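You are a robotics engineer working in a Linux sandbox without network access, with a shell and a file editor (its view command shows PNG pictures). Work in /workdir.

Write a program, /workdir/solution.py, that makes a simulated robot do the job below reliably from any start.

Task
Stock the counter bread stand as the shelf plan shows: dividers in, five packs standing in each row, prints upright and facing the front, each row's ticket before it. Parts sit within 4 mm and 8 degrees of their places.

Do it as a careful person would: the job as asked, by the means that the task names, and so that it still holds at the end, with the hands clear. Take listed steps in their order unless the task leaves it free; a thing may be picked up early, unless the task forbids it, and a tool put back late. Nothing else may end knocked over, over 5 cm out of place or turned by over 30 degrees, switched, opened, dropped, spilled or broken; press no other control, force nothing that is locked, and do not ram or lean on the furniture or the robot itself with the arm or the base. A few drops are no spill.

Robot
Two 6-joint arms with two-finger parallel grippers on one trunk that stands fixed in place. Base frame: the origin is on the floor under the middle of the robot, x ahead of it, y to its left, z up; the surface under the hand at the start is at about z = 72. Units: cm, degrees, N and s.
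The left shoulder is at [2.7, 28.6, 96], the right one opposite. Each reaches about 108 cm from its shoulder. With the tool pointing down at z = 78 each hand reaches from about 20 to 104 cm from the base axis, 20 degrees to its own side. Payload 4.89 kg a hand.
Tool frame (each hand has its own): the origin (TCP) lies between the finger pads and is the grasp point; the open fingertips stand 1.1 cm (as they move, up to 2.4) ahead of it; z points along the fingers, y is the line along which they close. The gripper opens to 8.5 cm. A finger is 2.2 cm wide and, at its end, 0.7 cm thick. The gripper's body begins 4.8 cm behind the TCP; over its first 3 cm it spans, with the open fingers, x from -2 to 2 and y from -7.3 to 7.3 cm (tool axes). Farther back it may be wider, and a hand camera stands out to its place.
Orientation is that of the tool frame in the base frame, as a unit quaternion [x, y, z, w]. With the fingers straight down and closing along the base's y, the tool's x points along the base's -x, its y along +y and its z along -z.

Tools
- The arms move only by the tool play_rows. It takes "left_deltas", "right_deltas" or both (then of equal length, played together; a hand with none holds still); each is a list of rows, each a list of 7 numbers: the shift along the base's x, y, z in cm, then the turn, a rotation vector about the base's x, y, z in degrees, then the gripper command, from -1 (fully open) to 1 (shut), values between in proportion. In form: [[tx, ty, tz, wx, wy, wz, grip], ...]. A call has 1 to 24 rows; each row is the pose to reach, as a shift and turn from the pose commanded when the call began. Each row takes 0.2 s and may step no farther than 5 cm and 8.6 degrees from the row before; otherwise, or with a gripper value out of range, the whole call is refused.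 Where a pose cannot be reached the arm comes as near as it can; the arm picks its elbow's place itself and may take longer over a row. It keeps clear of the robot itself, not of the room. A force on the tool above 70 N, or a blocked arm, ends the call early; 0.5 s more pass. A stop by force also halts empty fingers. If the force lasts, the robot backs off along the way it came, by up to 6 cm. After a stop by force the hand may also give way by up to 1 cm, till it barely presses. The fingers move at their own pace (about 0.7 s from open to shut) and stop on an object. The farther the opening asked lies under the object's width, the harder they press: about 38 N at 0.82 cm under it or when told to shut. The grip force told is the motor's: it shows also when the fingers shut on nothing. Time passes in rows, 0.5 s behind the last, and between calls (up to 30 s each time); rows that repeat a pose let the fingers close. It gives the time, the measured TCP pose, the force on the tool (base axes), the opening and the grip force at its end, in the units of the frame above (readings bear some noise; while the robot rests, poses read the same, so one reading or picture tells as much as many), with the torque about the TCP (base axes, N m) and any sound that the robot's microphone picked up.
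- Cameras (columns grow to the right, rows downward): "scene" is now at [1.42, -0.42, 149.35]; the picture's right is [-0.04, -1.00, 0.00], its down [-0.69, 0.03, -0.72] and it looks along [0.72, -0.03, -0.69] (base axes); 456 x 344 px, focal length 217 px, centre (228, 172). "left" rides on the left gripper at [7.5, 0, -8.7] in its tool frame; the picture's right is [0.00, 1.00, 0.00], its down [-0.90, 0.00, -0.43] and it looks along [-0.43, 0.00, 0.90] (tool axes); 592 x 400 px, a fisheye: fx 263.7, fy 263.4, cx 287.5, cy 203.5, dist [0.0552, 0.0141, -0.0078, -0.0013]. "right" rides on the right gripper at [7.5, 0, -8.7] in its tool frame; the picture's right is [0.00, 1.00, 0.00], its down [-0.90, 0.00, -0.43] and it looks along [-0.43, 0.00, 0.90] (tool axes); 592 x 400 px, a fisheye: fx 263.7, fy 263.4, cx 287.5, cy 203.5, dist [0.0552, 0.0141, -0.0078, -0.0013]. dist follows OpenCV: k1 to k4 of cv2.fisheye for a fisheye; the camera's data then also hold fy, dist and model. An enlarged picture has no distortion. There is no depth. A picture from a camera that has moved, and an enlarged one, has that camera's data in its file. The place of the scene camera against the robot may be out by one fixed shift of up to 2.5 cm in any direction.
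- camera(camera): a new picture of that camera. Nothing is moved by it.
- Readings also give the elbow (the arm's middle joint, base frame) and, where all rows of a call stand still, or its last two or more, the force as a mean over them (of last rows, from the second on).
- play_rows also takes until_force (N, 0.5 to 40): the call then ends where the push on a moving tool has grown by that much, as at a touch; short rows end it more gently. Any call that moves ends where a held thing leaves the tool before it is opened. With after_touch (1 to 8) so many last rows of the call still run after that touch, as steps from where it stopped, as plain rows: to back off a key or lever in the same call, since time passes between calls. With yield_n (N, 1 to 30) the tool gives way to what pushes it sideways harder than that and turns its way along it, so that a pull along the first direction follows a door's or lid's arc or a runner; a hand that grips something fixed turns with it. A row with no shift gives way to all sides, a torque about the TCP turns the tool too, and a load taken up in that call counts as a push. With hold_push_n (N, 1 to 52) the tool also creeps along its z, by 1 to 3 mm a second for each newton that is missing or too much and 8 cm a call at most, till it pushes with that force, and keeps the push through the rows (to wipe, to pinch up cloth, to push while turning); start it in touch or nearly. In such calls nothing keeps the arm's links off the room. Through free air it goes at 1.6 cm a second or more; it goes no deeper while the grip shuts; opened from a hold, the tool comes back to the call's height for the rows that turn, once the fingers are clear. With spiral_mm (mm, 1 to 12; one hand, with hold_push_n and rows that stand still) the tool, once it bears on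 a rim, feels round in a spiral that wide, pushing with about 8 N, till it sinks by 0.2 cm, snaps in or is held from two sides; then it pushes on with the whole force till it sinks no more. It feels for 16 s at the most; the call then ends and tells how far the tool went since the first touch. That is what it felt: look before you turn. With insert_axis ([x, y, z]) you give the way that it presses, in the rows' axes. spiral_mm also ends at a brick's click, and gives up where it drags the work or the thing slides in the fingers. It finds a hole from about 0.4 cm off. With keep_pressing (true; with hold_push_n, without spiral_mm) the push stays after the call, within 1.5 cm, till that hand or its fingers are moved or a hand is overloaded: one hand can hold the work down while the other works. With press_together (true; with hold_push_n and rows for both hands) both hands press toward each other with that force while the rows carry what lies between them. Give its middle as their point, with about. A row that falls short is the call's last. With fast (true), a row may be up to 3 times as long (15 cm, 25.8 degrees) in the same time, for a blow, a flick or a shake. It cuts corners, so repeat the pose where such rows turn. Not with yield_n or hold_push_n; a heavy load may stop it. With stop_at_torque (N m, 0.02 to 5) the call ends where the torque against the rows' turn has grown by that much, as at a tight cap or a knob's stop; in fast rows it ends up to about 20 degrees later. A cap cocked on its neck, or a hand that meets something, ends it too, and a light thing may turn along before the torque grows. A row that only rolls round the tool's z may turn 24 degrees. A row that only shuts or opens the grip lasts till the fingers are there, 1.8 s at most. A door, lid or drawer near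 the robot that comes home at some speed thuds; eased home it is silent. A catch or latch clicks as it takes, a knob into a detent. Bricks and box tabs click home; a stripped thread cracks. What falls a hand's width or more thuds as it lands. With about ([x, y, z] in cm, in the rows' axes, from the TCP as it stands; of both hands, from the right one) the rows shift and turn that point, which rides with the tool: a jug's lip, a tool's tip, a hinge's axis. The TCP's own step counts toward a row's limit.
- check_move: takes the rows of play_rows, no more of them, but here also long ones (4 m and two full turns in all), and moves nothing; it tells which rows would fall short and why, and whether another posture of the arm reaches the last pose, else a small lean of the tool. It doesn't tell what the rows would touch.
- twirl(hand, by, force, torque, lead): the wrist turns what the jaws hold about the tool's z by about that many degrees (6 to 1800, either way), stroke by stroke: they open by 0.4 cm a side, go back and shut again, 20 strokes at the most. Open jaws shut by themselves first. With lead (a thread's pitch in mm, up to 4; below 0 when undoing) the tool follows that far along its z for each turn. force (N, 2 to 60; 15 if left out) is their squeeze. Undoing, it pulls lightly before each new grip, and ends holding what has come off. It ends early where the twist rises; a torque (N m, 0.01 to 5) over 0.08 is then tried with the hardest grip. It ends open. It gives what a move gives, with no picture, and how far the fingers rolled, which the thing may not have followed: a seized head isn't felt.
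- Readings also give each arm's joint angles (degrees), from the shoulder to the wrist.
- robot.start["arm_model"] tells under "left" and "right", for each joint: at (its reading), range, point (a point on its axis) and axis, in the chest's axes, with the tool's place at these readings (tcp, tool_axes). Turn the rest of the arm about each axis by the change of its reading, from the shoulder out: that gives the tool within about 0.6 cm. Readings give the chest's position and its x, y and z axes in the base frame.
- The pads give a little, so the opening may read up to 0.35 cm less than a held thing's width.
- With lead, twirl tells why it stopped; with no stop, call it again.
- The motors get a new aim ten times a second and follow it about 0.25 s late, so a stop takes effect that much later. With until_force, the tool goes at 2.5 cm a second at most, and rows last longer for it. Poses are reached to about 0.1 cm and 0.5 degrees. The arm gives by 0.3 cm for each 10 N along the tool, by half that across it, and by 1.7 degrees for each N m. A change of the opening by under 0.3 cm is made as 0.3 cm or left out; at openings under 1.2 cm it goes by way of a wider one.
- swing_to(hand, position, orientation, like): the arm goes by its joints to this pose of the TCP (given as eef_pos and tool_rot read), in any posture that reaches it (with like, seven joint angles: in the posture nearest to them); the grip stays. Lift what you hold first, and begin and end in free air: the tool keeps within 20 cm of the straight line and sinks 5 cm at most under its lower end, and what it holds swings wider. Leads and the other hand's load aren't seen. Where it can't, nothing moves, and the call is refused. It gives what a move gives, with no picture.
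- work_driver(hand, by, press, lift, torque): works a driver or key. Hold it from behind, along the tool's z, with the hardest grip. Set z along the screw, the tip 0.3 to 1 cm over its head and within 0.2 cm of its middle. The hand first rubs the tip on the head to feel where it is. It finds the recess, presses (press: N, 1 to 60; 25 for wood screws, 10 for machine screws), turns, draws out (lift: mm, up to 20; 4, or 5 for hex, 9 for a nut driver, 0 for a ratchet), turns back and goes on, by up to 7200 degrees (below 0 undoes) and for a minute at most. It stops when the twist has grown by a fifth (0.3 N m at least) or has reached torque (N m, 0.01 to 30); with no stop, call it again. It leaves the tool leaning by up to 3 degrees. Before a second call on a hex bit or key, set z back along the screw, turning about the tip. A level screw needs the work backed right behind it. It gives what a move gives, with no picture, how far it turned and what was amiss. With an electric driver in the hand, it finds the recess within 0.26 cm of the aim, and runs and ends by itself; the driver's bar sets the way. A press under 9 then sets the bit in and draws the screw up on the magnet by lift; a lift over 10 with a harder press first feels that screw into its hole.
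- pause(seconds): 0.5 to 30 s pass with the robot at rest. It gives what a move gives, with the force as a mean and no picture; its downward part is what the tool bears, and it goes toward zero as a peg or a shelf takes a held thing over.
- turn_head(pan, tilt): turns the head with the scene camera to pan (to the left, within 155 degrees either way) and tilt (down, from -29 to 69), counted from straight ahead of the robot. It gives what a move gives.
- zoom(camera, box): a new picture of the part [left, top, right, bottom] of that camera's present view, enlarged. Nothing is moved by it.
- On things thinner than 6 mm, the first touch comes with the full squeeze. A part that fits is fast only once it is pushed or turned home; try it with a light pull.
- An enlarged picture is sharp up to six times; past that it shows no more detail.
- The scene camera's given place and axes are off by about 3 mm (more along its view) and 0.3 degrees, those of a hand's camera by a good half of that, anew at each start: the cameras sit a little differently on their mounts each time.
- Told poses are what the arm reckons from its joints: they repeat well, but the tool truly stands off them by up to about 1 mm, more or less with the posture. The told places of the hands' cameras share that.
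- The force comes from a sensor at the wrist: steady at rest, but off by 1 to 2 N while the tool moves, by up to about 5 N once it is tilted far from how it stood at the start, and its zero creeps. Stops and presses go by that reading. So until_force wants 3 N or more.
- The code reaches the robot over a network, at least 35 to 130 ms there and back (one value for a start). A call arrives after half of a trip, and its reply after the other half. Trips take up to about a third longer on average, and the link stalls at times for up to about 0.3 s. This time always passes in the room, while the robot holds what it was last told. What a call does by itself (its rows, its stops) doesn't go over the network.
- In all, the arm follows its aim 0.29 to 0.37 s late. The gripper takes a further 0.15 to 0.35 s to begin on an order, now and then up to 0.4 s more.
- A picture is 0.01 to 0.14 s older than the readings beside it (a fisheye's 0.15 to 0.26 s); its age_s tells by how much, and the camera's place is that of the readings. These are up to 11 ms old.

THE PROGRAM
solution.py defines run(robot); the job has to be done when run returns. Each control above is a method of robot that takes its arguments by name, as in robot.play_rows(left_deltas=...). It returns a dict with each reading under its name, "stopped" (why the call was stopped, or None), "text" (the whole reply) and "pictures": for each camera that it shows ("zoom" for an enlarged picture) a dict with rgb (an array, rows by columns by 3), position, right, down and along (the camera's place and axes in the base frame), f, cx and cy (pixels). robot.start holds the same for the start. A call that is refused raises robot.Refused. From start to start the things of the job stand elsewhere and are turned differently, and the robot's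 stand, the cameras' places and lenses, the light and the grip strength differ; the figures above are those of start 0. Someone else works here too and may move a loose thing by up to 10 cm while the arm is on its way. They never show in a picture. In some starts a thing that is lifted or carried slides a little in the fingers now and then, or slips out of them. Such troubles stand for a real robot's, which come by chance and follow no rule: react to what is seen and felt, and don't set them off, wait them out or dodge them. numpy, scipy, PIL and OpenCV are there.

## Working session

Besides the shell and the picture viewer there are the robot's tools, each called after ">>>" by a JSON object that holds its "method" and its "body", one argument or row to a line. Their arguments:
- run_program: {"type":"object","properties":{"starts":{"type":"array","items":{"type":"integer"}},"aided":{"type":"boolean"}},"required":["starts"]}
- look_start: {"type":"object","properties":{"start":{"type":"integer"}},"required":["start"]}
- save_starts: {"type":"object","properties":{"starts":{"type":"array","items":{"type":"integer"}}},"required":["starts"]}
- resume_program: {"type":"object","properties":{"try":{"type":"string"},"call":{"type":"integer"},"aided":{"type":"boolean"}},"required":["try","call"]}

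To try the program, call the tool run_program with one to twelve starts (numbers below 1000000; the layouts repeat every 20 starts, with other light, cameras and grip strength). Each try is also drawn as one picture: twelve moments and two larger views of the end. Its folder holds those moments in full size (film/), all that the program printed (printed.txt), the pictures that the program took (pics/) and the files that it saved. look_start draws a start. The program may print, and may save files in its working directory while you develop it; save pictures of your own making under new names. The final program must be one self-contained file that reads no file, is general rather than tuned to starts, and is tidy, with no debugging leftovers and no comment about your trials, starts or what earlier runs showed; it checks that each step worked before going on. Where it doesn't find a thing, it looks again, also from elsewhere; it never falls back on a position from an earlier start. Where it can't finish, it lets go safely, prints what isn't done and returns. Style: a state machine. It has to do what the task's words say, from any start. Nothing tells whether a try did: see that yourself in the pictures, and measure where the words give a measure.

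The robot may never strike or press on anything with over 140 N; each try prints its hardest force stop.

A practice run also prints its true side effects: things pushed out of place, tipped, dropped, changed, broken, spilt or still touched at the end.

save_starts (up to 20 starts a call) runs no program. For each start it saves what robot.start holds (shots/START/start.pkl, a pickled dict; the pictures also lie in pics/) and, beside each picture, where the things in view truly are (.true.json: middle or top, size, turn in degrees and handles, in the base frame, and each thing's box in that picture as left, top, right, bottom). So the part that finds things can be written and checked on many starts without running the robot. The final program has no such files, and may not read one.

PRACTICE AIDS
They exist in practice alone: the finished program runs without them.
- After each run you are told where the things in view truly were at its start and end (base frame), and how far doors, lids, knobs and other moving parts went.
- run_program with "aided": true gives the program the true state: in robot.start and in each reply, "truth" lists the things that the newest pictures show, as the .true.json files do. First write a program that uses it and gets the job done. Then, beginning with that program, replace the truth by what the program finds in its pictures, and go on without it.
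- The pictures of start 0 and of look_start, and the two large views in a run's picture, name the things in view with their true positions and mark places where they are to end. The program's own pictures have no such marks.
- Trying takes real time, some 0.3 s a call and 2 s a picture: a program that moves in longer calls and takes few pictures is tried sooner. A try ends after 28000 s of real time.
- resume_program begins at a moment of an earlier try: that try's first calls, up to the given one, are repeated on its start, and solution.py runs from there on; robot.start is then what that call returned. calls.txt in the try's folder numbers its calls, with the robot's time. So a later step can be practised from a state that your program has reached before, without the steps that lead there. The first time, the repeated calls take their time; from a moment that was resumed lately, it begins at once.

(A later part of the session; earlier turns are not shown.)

```bash
cd /workdir/dev && cat src/f_cameras.py
```

```text
# ---------------------------------------------------------------- cameras

CLOSE, WIDE, WIDEST = [118, 33, 458, 373], [88, 0, 488, 400], [48, 0, 528, 400]


def white_point(pictures):
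    """The colour of the counter top in the pictures."""
    top = np.array([(x, y, TABLE_Z) for x in range(52, 100) for y in range(-60, 60)], float)
    views = [View(picture, 1.0, np.eye(4)) for picture in pictures]
    pixels = np.concatenate([sample(view.colour, view.project(top)[None])[0, view.shows(top)] for view in views])
    low, high = np.percentile(pixels.min(1), [75, 92])
    return np.median(pixels[(pixels.min(1) >= low) & (pixels.min(1) <= high)], axis=0)


class HandCamera:
    """The camera on a hand. Its true seat is found from where it sees the open finger pads."""

    def __init__(self, hand):
        self.hand = hand
        self.white, self.correction = None, np.eye(4)

    def shoot(self, box):
        return self.hand.link.call("zoom", camera=self.hand.side, box=box)["pictures"]["zoom"]

    def calibrate(self):
        """Moves the open hand to its rest; the brightest of the pictures on the way leaves only the fingers dark."""
        hand, pictures, seats = self.hand, [], []
        inward = -np.sign(hand.rest[1, 3])
        for forward, yaw in ((22, 25), (10, -20), (0, 0), (5, 45), (0, -45)):
            hand.travel(shift(x=forward) @ hand.rest @ turn(z=-inward * yaw), FULL_OPENING)
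            pictures.append(self.shoot(CLOSE))
            seats.append(untwist(inverse(hand.pose) @ View(pictures[-1], 1.0, np.eye(4)).pose))
            if len(pictures) < 3:
                continue
            self.white = white_point(pictures)
            blend = dict(pictures[0], rgb=np.max([picture["rgb"] for picture in pictures], axis=0))
            view = View(blend, self.white, np.eye(4), FINGER_BACKS)
            view.pose = twist(np.mean(seats, axis=0))
            pads = fit([OPEN_PADS], [view], np.eye(4), [0.2] * 6, reaches=(18, 10, 5, 3))
            if pads.share > 0.6:
                self.correction = inverse(view.pose) @ inverse(pads.pose) @ view.pose
                return

    def true_up(self, stand):
        """Looks at the stand before and after half a turn of the wrist, and aims the camera so that both agree."""
        hand, middle, fits = self.hand, stand[:3, 3] + 4 * UP, []
        over = hand.viewpoint(middle, 27, 13, 0)
        for roll in () if over is None else (-90, 90):
            hand.travel(over @ turn(z=roll), 0.0)
            fits.append(fit([STAND, SLOTS], [self.look()], stand, [0.3, 0.3, 0.04, 0, 0, 0.6]))
        if fits and min(found.share for found in fits) > 0.6:
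            sideways = (fits[1].pose - fits[0].pose)[:3, 3] @ hand.pose[:3, 1] / 2
            aim = turn(x=np.degrees(sideways / apply(inverse(hand.pose), middle)[2]))
            self.correction = inverse(CAMERA_ON_TOOL) @ aim @ CAMERA_ON_TOOL @ self.correction
            note("aim", sideways, fits[0].share, fits[1].share)

    def look(self, box=None):
        screens = gripper_boxes(self.hand.pose, self.hand.opening) + self.hand.tall_things
        return View(self.shoot(box or WIDE), self.white, self.correction, screens)


class SceneCamera:
    """The head camera. Its views are put together from enlarged tiles."""

    ZOOM = 4

    def __init__(self, link):
        self.link = link
        self.correction = np.eye(4)

    def look(self, points, screens=()):
        whole = self.link.call("camera", camera="scene")["pictures"]["scene"]
        plain = View(whole, 1.0, self.correction)
        tile = plain.size // self.ZOOM
        pixels = np.clip(plain.project(points), 0, plain.size)
        counts = np.maximum(np.ceil(np.ptp(pixels, axis=0) / tile), 1).astype(int)
        corner = np.clip((pixels.min(0) + pixels.max(0) - counts * tile) // 2, 0, plain.size - counts * tile)
        tiles = [[self.tile(corner + tile * (column, row), tile) for column in range(counts[0])]
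                 for row in range(counts[1])]
        joined = dict(tiles[0][0], rgb=np.vstack([np.hstack([each["rgb"] for each in row]) for row in tiles]))
        return View(joined, white_point([whole]), self.correction, screens)

    def tile(self, corner, size):
        box = [int(edge) for edge in (*corner, *(corner + size))]
        return self.link.call("zoom", camera="scene", box=box)["pictures"]["zoom"]

    def calibrate(self, view, stand):
        """Shifts the camera, and this view of it, so that it sees the stand where a hand has measured it."""
        seen = fit([STAND], [view], slide(STAND, view, stand, 5).pose, [1.5, 1.5, 1.5, 0, 0, 0.3])
        if seen.share > 0.7:
            change = inverse(view.pose) @ stand @ inverse(seen.pose) @ view.pose
            self.correction, view.pose = self.correction @ change, view.pose @ change
```

```bash
cd /workdir/dev && cat src/g_job.py
```

```text
# ---------------------------------------------------------------- what is known of the counter

# seat: the part's pose in the stand's axes.
Task = collections.namedtuple("Task", "part seat")
Leg = collections.namedtuple("Leg", "cost hand grip seat")

COUNTER = np.array([(x, y, TABLE_Z + z) for x, z in ((48, 0), (118, 28)) for y in (-72, 66)])
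SWEEP = [np.array([x, y * way, TABLE_Z + 3]) for x, way in ((65, 1), (90, -1)) for y in (-50, -25, 0, 25, 50)]


class GiveUp(Exception):
    pass


class Counter:
    """The stand with the parts that are in it, and the shelf plan behind it."""

    def __init__(self):
        self.stand = self.plan = self.order = None
        self.placed = []

    def stand_sightings(self, view):
        guesses = headed_all_ways(view.spots("slate", TABLE_Z + 3, 25), shift(z=-3), 15)
        fits = search([STAND], view, guesses, 15, [3, 3, 1.5, 0, 0, 8])
        return [shift(z=TABLE_Z - pose[2, 3]) @ pose for pose in distinct(fits, 0.55, 10)]

    def read_plan(self, view):
        """Finds the card, and reads the rows' colours off it from left to right."""
        label = shift(z=-4.3) @ PLAN_LEAN @ shift(y=-PLAN_COLUMNS[1])
        guesses = [shift(*spot) @ turn(z=angle) @ label
                   for spot in view.spots("yellow", TABLE_Z + 4.4, 8) for angle in range(-45, 46, 15)]
        for card in distinct(search(PLAN, view, guesses, 6, [3, 3, 0.3, 0, 0, 10]), 0.65, 0)[:1]:
            stripes = [apply(card, [(0, y + 1.1, z) for z in range(9, 24)]) for y in PLAN_COLUMNS]
            order = [max(COLOURS, key=lambda colour: view.painted(colour, stripe)) for stripe in stripes]
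            if len(set(order)) == 3:
                self.plan, self.order = card, order
        return self.plan is not None

    def plan_boxes(self):
        return [] if self.plan is None else [(self.plan, *PLAN_BOX)]

    def part_boxes(self, margin=0.0, but=None):
        return [task.part.box(self.stand @ task.seat, margin) for task in self.placed if task is not but]

    def stand_boxes(self):
        return [(self.stand, *box) for box in STAND_BOXES]

    def obstacles(self):
        low_things = (np.eye(4), (0, -200, 0), (200, 200, TABLE_Z + 3.5))
        return [low_things, *self.plan_boxes(), *self.stand_boxes(), *self.part_boxes()]

    def over(self, part, seat, offset):
        """A part's pose this far, in the stand's axes, off where it is set down in a seat."""
        seat = part.as_set_down(seat)
        place = shift(*seat[:3, 3])
        return self.stand @ place @ offset @ inverse(place) @ seat

    def way_in(self, part, seat):
        """The poses that a hand has to allow for when it brings a part into a seat."""
        offsets = [shift(z=1.5) @ part.entry, *(offset for offset, _ in part.way_down)]
        leant = [offset @ turn(y=-part.play_in_hand[4]) for offset in offsets]
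        return [self.over(part, seat, offset) for offset in (np.eye(4), *offsets, *leant)]

    def fit_stand(self, view, guess, spread, screens=()):
        """Fits the stand's outline together with the slots, or the dividers in them."""
        dividers = [task for task in self.placed if isinstance(task.part, Divider)]
        shapes = [STAND, *(Shape("white edge", [apply(seat, part.shapes[0].faces[0])]) for part, seat in dividers)]
        hidden = [*screens, *((guess, *box) for box in SIDE_BOXES * (len(dividers) == 2)),
                  *(task.part.box(guess @ task.seat, (0.3, 0, 0)) for task in self.placed[2:])]
        return fit(shapes + [SLOTS] * (len(dividers) < 2), [view], guess, spread, hidden)

    def tasks(self):
        """The job in the plan's order. The middle row comes last, so that packs can change hands in it."""
        divider, packs = Divider(), [Pack(colour) for colour in self.order]
        return ([Task(divider, shift(1.9, y, 4.9)) for y in SLOT_Y]
                + [Task(packs[row], shift(8.78 - 3.65 * place, ROW_Y[row], 5.7) @ turn(y=15))
                   for row in (0, 2, 1) for place in range(5)]
                + [Task(Ticket(colour), shift(-12.25, y, 3.0)) for colour, y in zip(self.order, ROW_Y)])

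    def stops(self, part):
        """Free seats where a part can be left for another hand or grip."""
        def count(y):
            return sum(isinstance(task.part, type(part)) and abs(task.seat[1, 3] - y) < 3 for task in self.placed)

        if isinstance(part, Pack):
            return [shift(-6.5, y, 5.7) for y in ROW_Y if count(y) < 4]
        if isinstance(part, Ticket):
            return [shift(-12.25, y, 3.0) @ turn(z=yaw) for y in ROW_Y if not count(y) for yaw in (0, 180)]
        return []


def first_leg(counter, hands, task, source):
    """The first leg of the easiest way to bring a part to its seat, or None."""
    part, obstacles = task.part, counter.obstacles()

    def holds(poses):
        costs = {}
        for hand, (index, grip) in itertools.product(hands, enumerate(part.grips)):
            tools = [pose @ grip.pose for pose in poses]
            spare = min(hand.arm.spare(tool) for tool in [shift(z=TRAVEL_Z - tools[0][2, 3]) @ tools[0], *tools])
            corners = np.concatenate([apply(tool, gripper_corners(grip.width + part.let_go)) for tool in tools])
            if spare > 0.4 and not any_inside(corners, obstacles):
                across = abs(tools[0][1, 3] - hand.arm.base[1])
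                costs[hand, index] = grip.cost / 2 + 0.5 * max(0.0, 2 - spare) + across / 100
        return costs

    def easiest(start, seat, end):
        legs = [Leg(start[key] + end[key], key[0], part.grips[key[1]], seat) for key in start if key in end]
        return min(legs, key=lambda leg: leg.cost, default=Leg(np.inf, None, None, seat))

    seats = [task.seat, task.seat @ turn(z=180)] if isinstance(part, Divider) else [task.seat]
    start, ends = holds([part.as_gripped(source)]), [holds(counter.way_in(part, seat)) for seat in seats]
    ways = [easiest(start, seat, end) for seat, end in zip(seats, ends)]
    for stop in counter.stops(part):
        if min(way.cost for way in ways) > 4 and apart(counter.stand @ stop, source)[0] > 3:
            between = holds(counter.way_in(part, stop))
            leg = easiest(start, stop, between)
            ways.append(leg._replace(cost=leg.cost + 3 + easiest(between, task.seat, ends[0]).cost))
    return min((way for way in ways if way.cost < np.inf), key=lambda way: way.cost, default=None)


# ---------------------------------------------------------------- the state machine

class Job:
    """Each state is a method that does one step, checks it and returns the next state."""

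    VISITS = 12

    def __init__(self, robot):
        self.link = Link(robot)
        self.hands = [Hand(self.link, side) for side in ("left", "right")]
        self.cameras = {hand: HandCamera(hand) for hand in self.hands}
        self.scene = SceneCamera(self.link)
        self.counter = Counter()
        self.visits = collections.Counter()
        self.todo, self.undone = [], []
        self.overview, self.loose, self.last_seen = None, {}, []
        self.hand, self.leg, self.held, self.taken_at = self.hands[0], None, None, None
        self.probe, self.standing = np.eye(4), None

    def run(self):
        state = self.prepare
        while state:
            self.visits[state] += 1
            try:
                if self.visits[state] > self.VISITS:
                    raise GiveUp(f"the step '{state.__name__}' does not succeed")
                state = state()
            except (GiveUp, self.link.robot.Refused) as reason:
                print(f"Trouble: {reason}.")
                state = None if state in (self.give_up, self.inspect) else self.give_up
        undone = [task.part.name for task in self.undone + self.todo] if self.counter.order else ["the whole job"]
        print(f"Not done: {', '.join(undone)}." if undone else "The stand is stocked.")

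    # -- helpers

    @property
    def task(self):
        return self.todo[0]

    @property
    def part(self):
        return self.task.part

    def use(self, hand):
        """Only one hand works over the counter at a time."""
        if hand is not self.hand:
            self.hand.park()
            self.hand = hand
        return hand

    def look(self, box=None):
        return self.cameras[self.hand].look(box)

    def views_of(self, spots, distance, glance=13, yaw=0):
        """One view after the other of the spots, each from the free hand on its side."""
        free = [hand for hand in self.hands if self.held is None or hand is not self.leg.hand]
        for index, spot in enumerate(spots):
            if any(np.linalg.norm(spot - other) < 5 for other in spots[:index]):
                continue
            for hand in sorted(free, key=lambda hand: abs(hand.arm.base[1] - spot[1]) - 20 * (hand is self.hand)):
                pose = hand.viewpoint(spot, distance, glance, yaw)
                if pose is not None and not self.use(hand).travel(pose, FULL_OPENING):
                    yield self.look()
                    break

    def look_over_counter(self):
        self.hand.park()
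        self.overview = self.scene.look(COUNTER, self.counter.plan_boxes())
        return self.overview

    def loose_parts(self, view, expected=None):
        """The poses of the parts of the present kind that the view shows, apart from those in their seats."""
        view.screens += self.counter.part_boxes(0.2)
        return [pose for pose in self.part.sightings(view, expected)
                if not any_inside(pose[:3, 3], self.counter.part_boxes(0.3) + self.counter.plan_boxes())]

    def holding(self):
        grip = self.leg.grip
        return max(self.hand.asked, 0.15) < self.hand.opening < grip.width + 0.5 and self.hand.squeeze > 0.7

    def measure_stand(self, view, screens=()):
        """Brings the stand's pose up to date; False if the view doesn't show it near its last place."""
        found = self.counter.fit_stand(view, self.counter.stand, [0.3, 0.3, 0.04, 0, 0, 0.6], screens)
        note("stand", found.share, found.pose)
        if found.share > 0.6:
            self.counter.stand = shift(z=TABLE_Z - found.pose[2, 3]) @ found.pose
        return found.share > 0.6

    def measure_part(self, place):
        """The pose of the part near a place in the stand, or None."""
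        part, counter, view = self.part, self.counter, self.look()
        self.measure_stand(view, [part.box(counter.stand @ place, (1, 0, 0))])
        found = fit(part.shapes, [view], counter.stand @ place, part.play_in_seat, counter.stand_boxes())
        note("part", part.name, found.share, found.pose)
        return found.pose if found.share > 0.3 else None

    def tool_for(self, offset):
        """The tool's pose that has the held part this far off its seat, in the stand's axes."""
        return self.counter.over(self.part, self.leg.seat, self.probe @ offset) @ inverse(self.held)

    def lookout(self):
        """Beside the seat and over everything, with the camera between the slots or straight over a divider."""
        stand, over = self.counter.stand, self.tool_for(shift(z=14.4 - self.leg.seat[2, 3]))
        camera = inverse(stand) @ over @ CAMERA_ON_TOOL
        for y in [0] if isinstance(self.part, Divider) else sorted(SLOT_Y, key=lambda y: abs(y - camera[1, 3])):
            pose = shift(*((y - camera[1, 3]) * stand[:3, 1])) @ over
            if abs(y + 25 * camera[1, 2]) < 18 and self.hand.arm.spare(pose) > 0.5 and self.hand.passes(pose):
                return pose
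        return over

    def height_over(self, offset):
        return (self.hand.pose - self.tool_for(offset))[2, 3]

    # -- states

    def prepare(self):
        for hand in self.hands:
            self.cameras[hand].calibrate()
            hand.park()
        return self.survey

    def survey(self):
        """Finds the stand with the scene camera, or else with a hand's, and measures it from close by."""
        counter, overview = self.counter, self.look_over_counter()
        views = itertools.chain([overview], self.views_of(SWEEP[:5], 45))
        for rough in itertools.chain.from_iterable(map(counter.stand_sightings, views)):
            for view in self.views_of([rough[:3, 3]], 36):
                counter.stand = fit([STAND], [view], slide(STAND, view, rough, 14).pose, [2, 2, 0.1, 0, 0, 3],
                                    reaches=(24, 12, 6, 3)).pose
                if self.measure_stand(view):
                    self.scene.calibrate(overview, counter.stand)
                    return self.choose if counter.order else self.read_plan
        raise GiveUp("the stand is not to be found")

    def read_plan(self):
        counter = self.counter
        views = itertools.chain([self.overview], self.views_of([spot + (10, 0, 8) for spot in SWEEP[5:]], 45, 60))
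        if not any(map(counter.read_plan, views)):
            raise GiveUp("the shelf plan is not to be found")
        for hand in self.hands:
            hand.tall_things = counter.plan_boxes()
        self.todo = counter.tasks()
        return self.true_up

    def true_up(self):
        for hand in sorted(self.hands, key=lambda hand: hand is not self.hand):
            self.cameras[self.use(hand)].true_up(self.counter.stand)
        return self.choose

    def choose(self):
        if not self.todo:
            return self.inspect
        if self.held is not None:
            return self.carry
        return self.approach if self.loose.get(self.part) else self.find

    def find(self):
        """Has a hand look where the part was last, where the scene camera gives a clue, and at last all over."""
        again = self.visits[self.find] > 1
        if again:
            self.look_over_counter()
        self.overview.screens = self.counter.plan_boxes() + self.counter.part_boxes(0.5)
        spots = self.last_seen + self.part.clues(self.overview) + SWEEP * again
        for view in self.views_of(spots, 27, self.part.glance):
            self.loose[self.part] = self.loose_parts(view)
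            if self.loose[self.part]:
                return self.approach
        if again:
            raise GiveUp(f"a {self.part.name} is not to be found")
        return self.find

    def approach(self):
        """Hovers over the part and looks again, till it is right under the fingers."""
        source = self.loose[self.part][0]
        self.leg = first_leg(self.counter, self.hands, self.task, source)
        if not self.leg:
            raise GiveUp(f"no hand can bring the {self.part.name} to its place")
        note("leg", self.leg.hand.side, untwist(self.leg.grip.pose @ inverse(FINGERS_DOWN))[3:], self.leg.seat[:3, 3])
        hover = shift(z=8) @ self.part.as_gripped(source) @ self.leg.grip.pose
        if self.use(self.leg.hand).travel(hover, self.leg.grip.ajar):
            return self.approach
        view = self.look()
        if any_inside(source[:3, 3], [(self.counter.stand, (-14, -19, 0), (13, 19, 12))]):
            found = fit(self.part.shapes, [view], source, self.part.play_in_seat)
            seen = [found.pose] + self.loose[self.part][1:] if found.share > 0.4 else []
        else:
            seen = self.loose_parts(view, source)
        self.loose[self.part], self.last_seen = seen, [source[:3, 3]]
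        if not seen:
            return self.find
        note("part", self.part.name, 1, seen[0])
        return self.grasp if near(levelled(seen[0]), levelled(source), 1.5, 6) else self.approach

    def grasp(self):
        hand, grip = self.hand, self.leg.grip
        tool = self.part.as_gripped(self.loose[self.part][0]) @ grip.pose
        hand.go(shift(z=4.5) @ tool, 1.5)
        if not hand.go(tool, 0.5, until_force=6):
            hand.close(grip)
            if self.holding():
                self.held, self.taken_at = inverse(grip.pose), tool
                self.loose[self.part].pop(0)
                return self.carry
            hand.grip(grip.ajar)
        hand.go(shift(z=8) @ tool, 2)
        return self.approach

    def carry(self):
        hand = self.use(self.leg.hand)
        hand.go(shift(z=3) @ hand.pose, 1)
        stopped = self.holding() and hand.travel(self.lookout())
        if not self.holding():
            return self.lost
        return self.carry if stopped else self.align

    def align(self):
        """Measures the stand, and the part in the fingers, in one picture."""
        view, tool = self.look(WIDEST if isinstance(self.part, Divider) else WIDE), self.hand.pose
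        if not self.measure_stand(view, [self.part.box(tool @ self.held, 0.4)]):
            return self.survey
        found = self.part.fit_in_hand(view, tool @ self.held)
        note("part", self.part.name, found.share, found.pose)
        if found.share > 0.3:
            self.held = inverse(tool) @ found.pose
        return self.enter

    def enter(self):
        """Brings the part to just over its seat."""
        hand, part = self.hand, self.part
        self.probe = shift(*part.probes[self.visits[self.back_out] % len(part.probes)])
        entry = self.tool_for(part.entry)
        if hand.follow([(shift(z=max(self.height_over(part.entry), 0)) @ entry, 2), (entry, 1.5)]):
            return self.back_out
        return self.perch if isinstance(part, Divider) else self.insert

    def perch(self):
        """Stands a divider in its slots with its nose on the front wall, and grips it anew in case it has slid."""
        hand, perch = self.hand, self.part.perch
        touched = hand.follow([(self.tool_for(shift(z=up) @ perch), step) for up, step in ((1, 0.4), (-0.5, 0.15))],
                              until_force=5)
        note("sag", self.height_over(perch), hand.force)
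        if not touched or self.height_over(perch) > 3.5:
            return self.back_out
        hand.grip(self.leg.grip.ajar)
        hand.go(self.tool_for(perch), 0.4, until_force=5)
        hand.close(self.leg.grip)
        return self.feel_wall

    def feel_wall(self):
        """Lifts the divider a little and backs it up to the stand's back wall."""
        hand, back = self.hand, self.counter.stand[:3, 0]
        if hand.go(self.tool_for(nose_down(4, -0.7, 4.3)), 0.7):
            return self.back_out
        hand.follow([(self.tool_for(nose_down(4, x, 4.3)), step) for x, step in ((-0.4, 0.1), (0.7, 0.055))],
                    until_force=3)
        felt = (hand.pose - self.tool_for(nose_down(4, 0, 4.3)))[:3, 3] @ back
        note("wall", felt, hand.force)
        self.probe = shift(x=felt - 0.06) @ self.probe
        return self.insert if self.holding() else self.lost

    def insert(self):
        part = self.part
        self.hand.follow([(self.tool_for(pose), step) for pose, step in part.way_down], until_force=part.push)
        note("in", (self.hand.pose - self.tool_for(np.eye(4)))[:3, 3], self.hand.force)
        return self.release if self.holding() and self.height_over(np.eye(4)) < 0.6 else self.back_out

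    def back_out(self):
        """The part has caught on something: it is lifted, and brought up again."""
        if not self.holding():
            return self.lost
        self.hand.go(shift(z=max(1 - self.height_over(self.part.entry), 0)) @ self.hand.pose, 1)
        return self.carry

    def release(self):
        hand, part = self.hand, self.part
        upright, self.held = self.tool_for(np.eye(4)), None
        hand.grip(self.leg.grip.width + part.let_go)
        hand.follow([(shift(z=lift) @ upright, step) for lift, step in ((1.7, 0.35), (3.8, 0.7), (9, 2))])
        return self.verify

    def verify(self):
        """Looks at the part that was set down; one that stands badly, or only for a while, is taken up again."""
        part, place = self.part, self.part.as_set_down(self.leg.seat)
        self.standing = self.measure_part(place)
        if self.standing is None:
            return self.lost
        if apart(self.leg.seat, self.task.seat)[0] > 0.1 or not near(self.standing, self.counter.stand @ place, 0.55, 8):
            self.loose[part].insert(0, self.standing)
            return self.approach
        return self.lean if isinstance(part, Pack) else self.tick_off

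    def lean(self):
        """Tips the pack back against the one behind it with the outside of the shut fingers."""
        hand, grip = self.hand, self.leg.grip
        foot = shift(*self.standing[:3, 3]) @ turn(z=heading(self.counter.stand))

        def at(x, z):
            return foot @ shift(x, 0, z) @ grip.pose

        hand.follow([(at(-3.2, 6), 1), (at(-3.2, 3.5), 1)], 0.0)
        hand.follow([(at(-3.2, 1.5), 0.5), (at(0.3 * self.visits[self.lean] - 1.75, 1.5), 0.25)], until_force=4)
        hand.follow([(at(-1.8, 2), 0.5), (at(0, 9), 2)])
        hand.grip(grip.ajar)
        leaning = self.measure_part(self.task.seat)
        if leaning is None:
            return self.lost
        return self.lean if leaning[:3, 2] @ foot[:3, 0] < 0.12 and self.visits[self.lean] < 3 else self.tick_off

    def tick_off(self):
        self.counter.placed.append(self.todo.pop(0))
        self.visits.clear()
        self.last_seen = []
        return self.choose

    def lost(self):
        """The part has left the fingers, or its place: it is looked for afresh."""
        self.held, self.loose[self.part] = None, []
        self.last_seen = [np.append(self.hand.pose[:2, 3], TABLE_Z + 3)]
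        return self.find

    def give_up(self):
        """Puts back what is held, and goes on without this kind of part if the rest can do without it."""
        if self.held is not None:
            hand = self.use(self.leg.hand)
            hand.travel(shift(z=8) @ self.taken_at)
            hand.go(self.taken_at, 0.4, until_force=4)
            hand.grip(self.leg.grip.ajar)
            self.held = None
        dropped = [task for task in self.todo if task.part is self.part or isinstance(self.part, Divider)]
        self.undone += dropped
        self.todo = self.todo[len(dropped):]
        self.visits.clear()
        self.last_seen = []
        return self.choose

    def inspect(self):
        for view in self.views_of([apply(self.counter.stand, (-3, y, 5)) for y in SLOT_Y], 27, 25, heading(self.counter.stand)):
            self.measure_stand(view)
        self.hand.park()


def run(robot):
    Job(robot).run()
```

```bash
cd /workdir/dev && cat z_log.py x_drop.py x5.py ed.py b.sh r.sh s.py q.py
```

```text
# ======== DEV LOGGER
import pickle,time,traceback
_EV=[];_OUT=[None];_J=[None];_TR=[None]
np.set_printoptions(suppress=True,precision=2,linewidth=200)
_N={'divider':'divider','green pack':'soft roll pack','blue pack':'milk roll pack','pink pack':'bean roll pack','green ticket':'soft roll ticket','blue ticket':'milk roll ticket','pink ticket':'bean roll ticket'}
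def _truth(name):
    o=[]
    for t in _TR[0] or []:
        if name in t['name']:
            P=shift(*t['centre'])@turn(z=t['yaw']+90)
            if 'stand' in t['name']: P[2,3]=72
            o.append((P,t))
    return o
def _w(*a):
    if _OUT[0] is None: _OUT[0]=open('res.txt','w')
    print(*[round(float(x),2) if isinstance(x,(float,np.floating)) else x for x in a],file=_OUT[0],flush=True)
def note(tag,*a):
    _EV.append(('note',tag,a))
    if tag=='stand':
        T=_truth('stand');P=a[1];_w('   stand',a[0],untwist(inverse(T[0][0])@P)[[0,1,2,5]] if T else (P[:3,3],round(heading(P),1)))
    elif tag=='part':
        P=a[2];T=sorted(_truth(_N[a[0]]),key=lambda t:apart(t[0],P)[0]);S=_J[0].counter.stand;r=untwist(inverse(levelled(P))@P)[3:5]
        e=''
        if T and apart(T[0][0],P)[0]<3: e='err %s dyaw %.1f truetilt %s'%(levelled(P)[:3,:3].T@(P-T[0][0])[:3,3],(heading(P)-heading(T[0][0])+90)%180-90,T[0][1]['tilt'])
        _w('   part',a[0],float(a[1]),'at',(inverse(S)@P)[:3,3],'roll,lean',r.round(1),'yaw %.1f'%heading(inverse(S)@P),e)
    elif tag in('in','sag'): _w('  ',tag,*a,_near())
    else: _w('  ',tag,*a)
def _near():
    J=_J[0];T=sorted(_truth(_N[J.part.name]),key=lambda t:apart(t[0],J.hand.pose)[0]);S=_truth('stand')
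    if not T or not S: return ''
    S=shift(*S[0][0][:3,3])@turn(z=heading(J.counter.stand));P,t=T[0]
    return 'TRUE %s y%d t%d h%s'%((inverse(S)@P)[:3,3],heading(inverse(S)@P),t['tilt'],t['foot_top_z'])
class _Proxy:
    def __init__(s,r): s.r=r;s.start=r.start;s.Refused=r.Refused;s.n=0;_TR[0]=r.start.get('truth')
    def __getattr__(s,name):
        def f(**k):
            r=getattr(s.r,name)(**k);s.n+=1
            if r.get('truth'): _TR[0]=r['truth']
            _EV.append(('call',s.n,name,{a:b for a,b in r.items() if a not in('pictures','text')},[a for a in k]))
            if r.get('stopped'): _w('   STOP call',s.n,r['stopped'][:60],*[(r[h+'_eef_pos'],r[h+'_wrist_force']) for h in('left','right') if h+'_deltas' in k],_near() if 'left the tool' in r['stopped'] else '')
            if 'thud' in r['text']: _w('   THUD call',s.n)
            return r
        return f
_vi=View.__init__
def _view(s,picture,white,correction,screens=()):
    _vi(s,picture,white,correction,screens)
    if not np.isscalar(white):
        _EV.append(('view',dict(picture,rgb=cv2.imencode('.jpg',picture['rgb'][:,:,::-1],[1,96,cv2.IMWRITE_JPEG_SAMPLING_FACTOR,cv2.IMWRITE_JPEG_SAMPLING_FACTOR_444])[1]),white,correction,list(screens),_TR[0],_J[0].hand.pose,_J[0].counter.stand,_J[0].state))
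        _w('   view',sum(e[0]=='view' for e in _EV)-1)
def run(robot):
    View.__init__=_view
    p=_Proxy(robot);job=_J[0]=Job(p);t0=time.time();job.state=''
    import inspect
    src=inspect.getsource(Job) if False else None
    names=[n for n in vars(Job) if not n.startswith('_')];names=names[names.index('prepare'):]
    def wrap(n,f):
        def g(*a):
            job.state=n
            _w(n,job.part.name if job.todo else '',len(job.counter.placed),'call',p.n,'t',job.link.readings.get('time_s'),*a);_EV.append(('state',n));return f(*a)
        g.__name__=n;return g
    for n in names: setattr(job,n,wrap(n,getattr(job,n)))
    try: job.run()
    except Exception: _w(traceback.format_exc());print('CRASH')
    finally:
        try:
            if job.counter.stand is not None:
                v=job.scene.look(apply(job.counter.stand,[(x,y,z) for x in(-15,14) for y in(-20,20) for z in(0,10)]))
                cv2.imwrite('end.png',np.clip(v.colour[:,:,::-1]*200,0,255).astype(np.uint8))
                if _TR[0]:
                    S=_truth('stand')[0][0]
                    for n in _N.values(): _w('END',n,*['(%.1f %.1f %.1f y%d t%d)'%(*(inverse(S)@P)[:3,3],heading(inverse(S)@P),t['tilt']) for P,t in _truth(n)])
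        except Exception: _w(traceback.format_exc())
        _w('real',time.time()-t0);pickle.dump(_EV,open('log.pkl','wb'))

# ---- DEV: injected drops
_RNG=[None];_PLAN=[None]
def _plan(job):
    if _PLAN[0] is None:
        r=_RNG[0]=np.random.default_rng(int(job.link.robot.start['pictures']['scene']['rgb'].sum())+SEED)
        _PLAN[0]=WHEN(r);_w('   dropplan',_PLAN[0])
    return _PLAN[0]
AT=lambda r,L:r.uniform(1,12) if r.random()<.6 else r.uniform(10,25)
_carry=Job.carry
def _dcarry(self):
    k=20-len(self.todo)
    if k not in _plan(self): return _carry(self)
    _PLAN[0].remove(k);r=_RNG[0];hand=self.hand
    hand.go(shift(z=3)@hand.pose,1)
    def play(poses,opening=None,**o):
        d=np.cumsum([apart(a,b)[0] for a,b in zip([hand.pose]+poses,poses)])
        at=AT(r,d[-1])
        j=min(int(np.searchsorted(d,at)),20);origin=hand.pose;g=[1-2*x/FULL_OPENING for x in(hand.asked,self.leg.grip.width+.9)]
        rows=[[*(p-origin)[:3,3].tolist(),*untwist(p@inverse(origin))[3:].tolist(),g[i>=j]] for i,p in enumerate((poses+poses[-1:]*3)[:j+3])]
        self.link.call('play_rows',**{hand.side+'_deltas':rows});self.link.call('pause',seconds=1);hand.grip(hand.asked);_w('   DROP',at,d[-1]);return 'x'
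    hand.play=lambda *a,**k:(hand.__dict__.pop('play'),play(*a,**k))[1]
    hand.travel(self.lookout())
    return self.lost
Job.carry=_dcarry
SEED=1
WHEN=lambda r:[15,16,17,18,19]
_tasks=Counter.tasks
Counter.tasks=lambda s:_tasks(s)[17:]+_tasks(s)[:2]
Job.true_up=lambda s:s.choose
def _lost(self):
    self.held=None;spot=np.append(self.hand.pose[:2,3],75)
    for yaw in (0,-100,100):
        for v in self.views_of([spot],28,25,yaw): pass
    _w('   FELL',spot,*[(t['centre'],t['yaw'],t['tilt'],t['foot_top_z']) for P,t in _truth(_N[self.part.name])])
    self.loose[self.part]=[];self.todo.pop(0);self.visits.clear()
    return self.choose
Job.lost=_lost
Job.inspect=lambda s:None
def sub(f,a,b):
    import glob
    f=glob.glob('/workdir/dev/src/'+f+'_*.py')[0] if len(f)==1 else f
    s=open(f).read();assert s.count(a)==1,(f,a,s.count(a));open(f,'w').write(s.replace(a,b))
def between(f,a,b,new):
    import glob
    s=open(glob.glob('/workdir/dev/src/'+f+'_*.py')[0]).read();i=s.index(a);j=s.index(b,i);sub(f,s[i:j],new)
#!/bin/bash
cd /workdir/dev
if [ "$1" = final ]; then cat src/*.py | grep -v '^ *note(' > ../solution.py; else cat src/*.py z_log.py "$@" > ../solution.py; fi
python -m pyflakes ../solution.py 2>/dev/null; python -c "import ast;ast.parse(open('/workdir/solution.py').read())"; wc -l ../solution.py
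#!/bin/bash
# compact res
awk '/^   view/{printf " v%s",$2;next} /^   /{sub(/^ +/," | ");printf "%s",$0;next} {printf "\n%s",$0}' /workdir/runs/$1/res.txt | sed 's/stopped in row/row/; s/(right hand): the force on the tool[a-z ]*//; s/(left hand): the force on the tool[a-z ]*//; s/  */ /g'
# event summary
import re,sys,glob
import numpy as np
for d in sorted(glob.glob(f'/workdir/runs/{sys.argv[1]}_start*')):
    o=[];st=None;L=[];cnt={}
    for l in open(d+'/res.txt'):
        if l.startswith('END'): 
            L+=[90-int(x) for x in re.findall(r't(\d+)\)',l) if 'pack' in l];continue
        if l[0]!=' ':
            w=l.split();st=w[0];cnt[st]=cnt.get(st,0)+1
            if 'call' in w: k=w[w.index('call')-1]
            if st in('back_out','lost','give_up','Traceback'): o.append(f'{st}@{k}')
            continue
        m=re.match(r' +part (\w+ ?\w*) (\S+) at \[(.*?)\] roll,lean \[(.*?)\]',l)
        if m and st=='align':
            z=float(m[3].split()[2])
            if z<14.0 or float(m[2])<.4: o.append(f'slide@{k}:{14.4-z:.1f}/{m[2]}')
        if l.split()[0]=='sag' and float(l.split()[1])>.7: o.append(f'sag@{k}:'+l.split()[1])
        if 'THUD' in l: o.append(f'THUD@{k}')
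        if 'STOP' in l and st not in('perch','feel_wall','insert') and not(st=='grasp' and 'left the' in l): o.append(f'stop:{st}@{k}')
    print(d[14:],'find',cnt.get('find'),'appr',cnt.get('approach'),'grasp',cnt.get('grasp'),'lean',min(L,default=0),max(L,default=0),'|',*o[:int(sys.argv[2]) if len(sys.argv)>2 else 14])
# end errors per start (aided runs)
import re,sys,glob
import numpy as np
for d in sorted(glob.glob(f'/workdir/runs/{sys.argv[1]}_start*')):
    o=[]
    for l in open(d+'/res.txt'):
        if l.startswith('END') and 'pack' in l:
            y0={'soft':12.6,'milk':0,'bean':-12.6}[l.split()[1]]
            P=sorted([tuple(map(float,m)) for m in re.findall(r'\((\S+) (\S+) (\S+) y(\S+) t(\S+)\)',l)],reverse=True)
            P=[p for p in P if abs(p[0])<11 and abs(p[1]-y0)<3]
            o.append(' '.join('%+.0f/%+.0f/%+.0f/%d'%(10*(p[0]-8.68+3.63*k),10*(p[1]-y0),p[3],90-p[4]) for k,p in enumerate(P)))
    print(d[23:].ljust(3),' | '.join(o))
```

```bash
cd /workdir/dev && cat t38.py t39.py t40.py; ls; ls ..
```

```text
_m8=__name__;__name__='x'
exec(open('t36.py').read());exec(open('h.py').read())
FILM=hull([(y,1.6*d,3.1) for y,d in ((-4.4,.45),(-3.3,.85),(-1.7,1),(0,1),(1.7,1),(3.3,.85),(4.4,.45))],np.linspace(0,360,17),.78)
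def skin(colour):
    cover=np.array([np.mean(f,0) for f in BAND+LABEL])
    bare=lambda F,d:[f for f in F if np.linalg.norm(cover-np.mean(f,0),axis=1).min()>d]
    return [Shape(colour,BAND),Shape(colour+' seam',SEAMS),Shape('label',LABEL),Shape(colour+' bun',bare(BUN,.85)),Shape('film',bare(FILM,.7))]
if _m8=='__main__':
  ims=[];C=pickle.load(open('/tmp/cases.pkl','rb'))
  for k,(run,c,E,T,known) in enumerate(C):
    if len(sys.argv)>1 and str(k) not in sys.argv[1:]: continue
    V=[mk(e) for e in E[:3]];sh=skin(c);t0=time.time()
    f=locate(sh,V,strewn(T[:3,3]+[3,-3,0],12),known);P=f.pose;t1=time.time()-t0
    s0=likeness(sh,V,[[cv2.GaussianBlur(m,(0,0),2) for m in evidence(v,sh,known)] for v in V],T[None])[0]
    g=locate(sh,V,strewn(T[:3,3]+[3,-3,0],12),known+[T])
    print(k,c,len(known),'%.0f (true %.0f, other %.0f) %.1fs'%(f.share,s0,g.share,t1),untwist(inverse(T)@P).round(1),flush=True)
    im=overlay(V[0],[(s,P) for s in sh[:3]],reach=1) if 0 else None
_m9=__name__;__name__='x'
exec(open('t38.py').read())
def cases2():
    for run,R,name,idx,T in drops('026'):
        n='divider' if name[0]=='divider' else {'green':'soft','blue':'milk','pink':'bean'}[name[0]]+' roll ticket'
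        before=[t['centre'] for t in R.v[idx[0]-1][5] if n in t['name']]
        tool=R.v[idx[0]-1][6]
        if T:
            if len(T)>1: j=int(np.argmin([np.linalg.norm(b-tool[:3,3]) for b in before]));T=[T[j],T[1-j]]
        yield run,R,name[0],idx,T
if _m9=='__main__':
    ims=[]
    for run,R,name,idx,T in cases2():
        V=[R.view(i) for i in idx[:3]];v=V[0]
        c=T[0][0] if T else v.onto(v.centre,75)
        im=overlay(v,[]);s=300 if name=='divider' or not T else 170
        im=cv2.resize(cv2.getRectSubPix(im,(s,s),tuple(map(float,v.project(c)))),(190,190),interpolation=cv2.INTER_AREA)
        cv2.putText(im,f'{len(ims)} t{T[0][2] if T else ""}',(3,14),0,.5,(0,0,255),1);ims.append(im)
    mont([ims[5*a+b] for b in range(5) for a in range(8)],8)
_m0=__name__;__name__='x'
exec(open('t39.py').read())
def tiles(x,ys,zs):
    F=[f for a,b in zip(ys,ys[1:]) for c,d in zip(zs,zs[1:]) for f in plate(a,b,c,d,x)]
    return F if x<0 else [f[::-1] for f in F]
def tskin(c):
    ys=np.linspace(-2.8,2.8,9)
    return [Shape(c,tiles(.2,ys,np.linspace(-2.2,2.2,7)),tiles(-.2,ys,(1.0,1.6,2.2)),tiles(-.2,ys,(-2.2,-1.8,-1.3)),*(cuboid((-.2,y,z),(.2,y+1.4,z+.01)) for y in ys[:-1:2] for z in(-2.2,2.2))),Shape('yellow',tiles(-.2,ys*.92,np.linspace(-1.3,1,4)))]
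TONES['yellow']=((0,.9,-.15),(.05,.25,.35))
if _m0=='__main__':
  ims=[]
  for k,(run,R,name,idx,T) in enumerate(cases2()):
    if name=='divider': continue
    V=[R.view(i) for i in idx[:3]];sh=tskin(name);c=np.array(T[0][0] if T else V[0].onto(V[0].centre,75))
    if name=='green':
        for v in V:
            for t in truth(v.truth,NAMES['green']): v.colour[cv2.dilate(v.cover(Shape('g',BAND),t),np.ones((9,9)))>0]=.5
    f=locate(sh,V,strewn(c+[3,-3,0],12));P=f.pose;g=locate(sh,V,strewn(c+[3,-3,0],12),[P])
    tone=feat=np.log(sample(V[0].colour,V[0].project(apply(P,[(0,0,-1.7)]))[None])[0,0]+.05)
    print(k,name,'%.0f other %.0f'%(f.share,g.share),(P[:3,3]-c) if T else P[:3,3],'yaw %.0f tilt %.0f'%((heading(P)-T[0][1])%180-90 if T else 0,np.degrees(np.arccos(P[2,2]))),T[0][2] if T else '',np.array([tone[0]-tone[1],tone[1]-tone[2],tone[1]]),flush=True)
all.png
b.sh
bak
c.py
dump.py
e1.py
e2.py
e3.py
e4.py
e5.py
e6.py
ed.py
g.py
h.py
kin.py
lib0.py
m.png
mk.sh
mont.py
p.py
q.py
r.sh
s.py
src
summ.py
t1.py
t10.py
t11.py
t12.py
t13.py
t14.py
t15.py
t16.py
t17.py
t18.py
t19.py
t2.py
t20.py
t21.py
t22.py
t23.py
t24.py
t25.py
t26.py
t27.py
t28.py
t29.py
t3.py
t30.py
t31.py
t32.py
t33.py
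t34.py
t35.py
t36.py
t37.py
t38.py
t39.py
t4.py
t40.py
t5.py
t6.py
t7.py
t8.py
t9.py
tri.py
v.py
x1.py
x2.py
x3.py
x4.py
x5.py
x_base.py
x_drop.py
z_log.py
dev
pics
runs
shots
solution.py
start0
```

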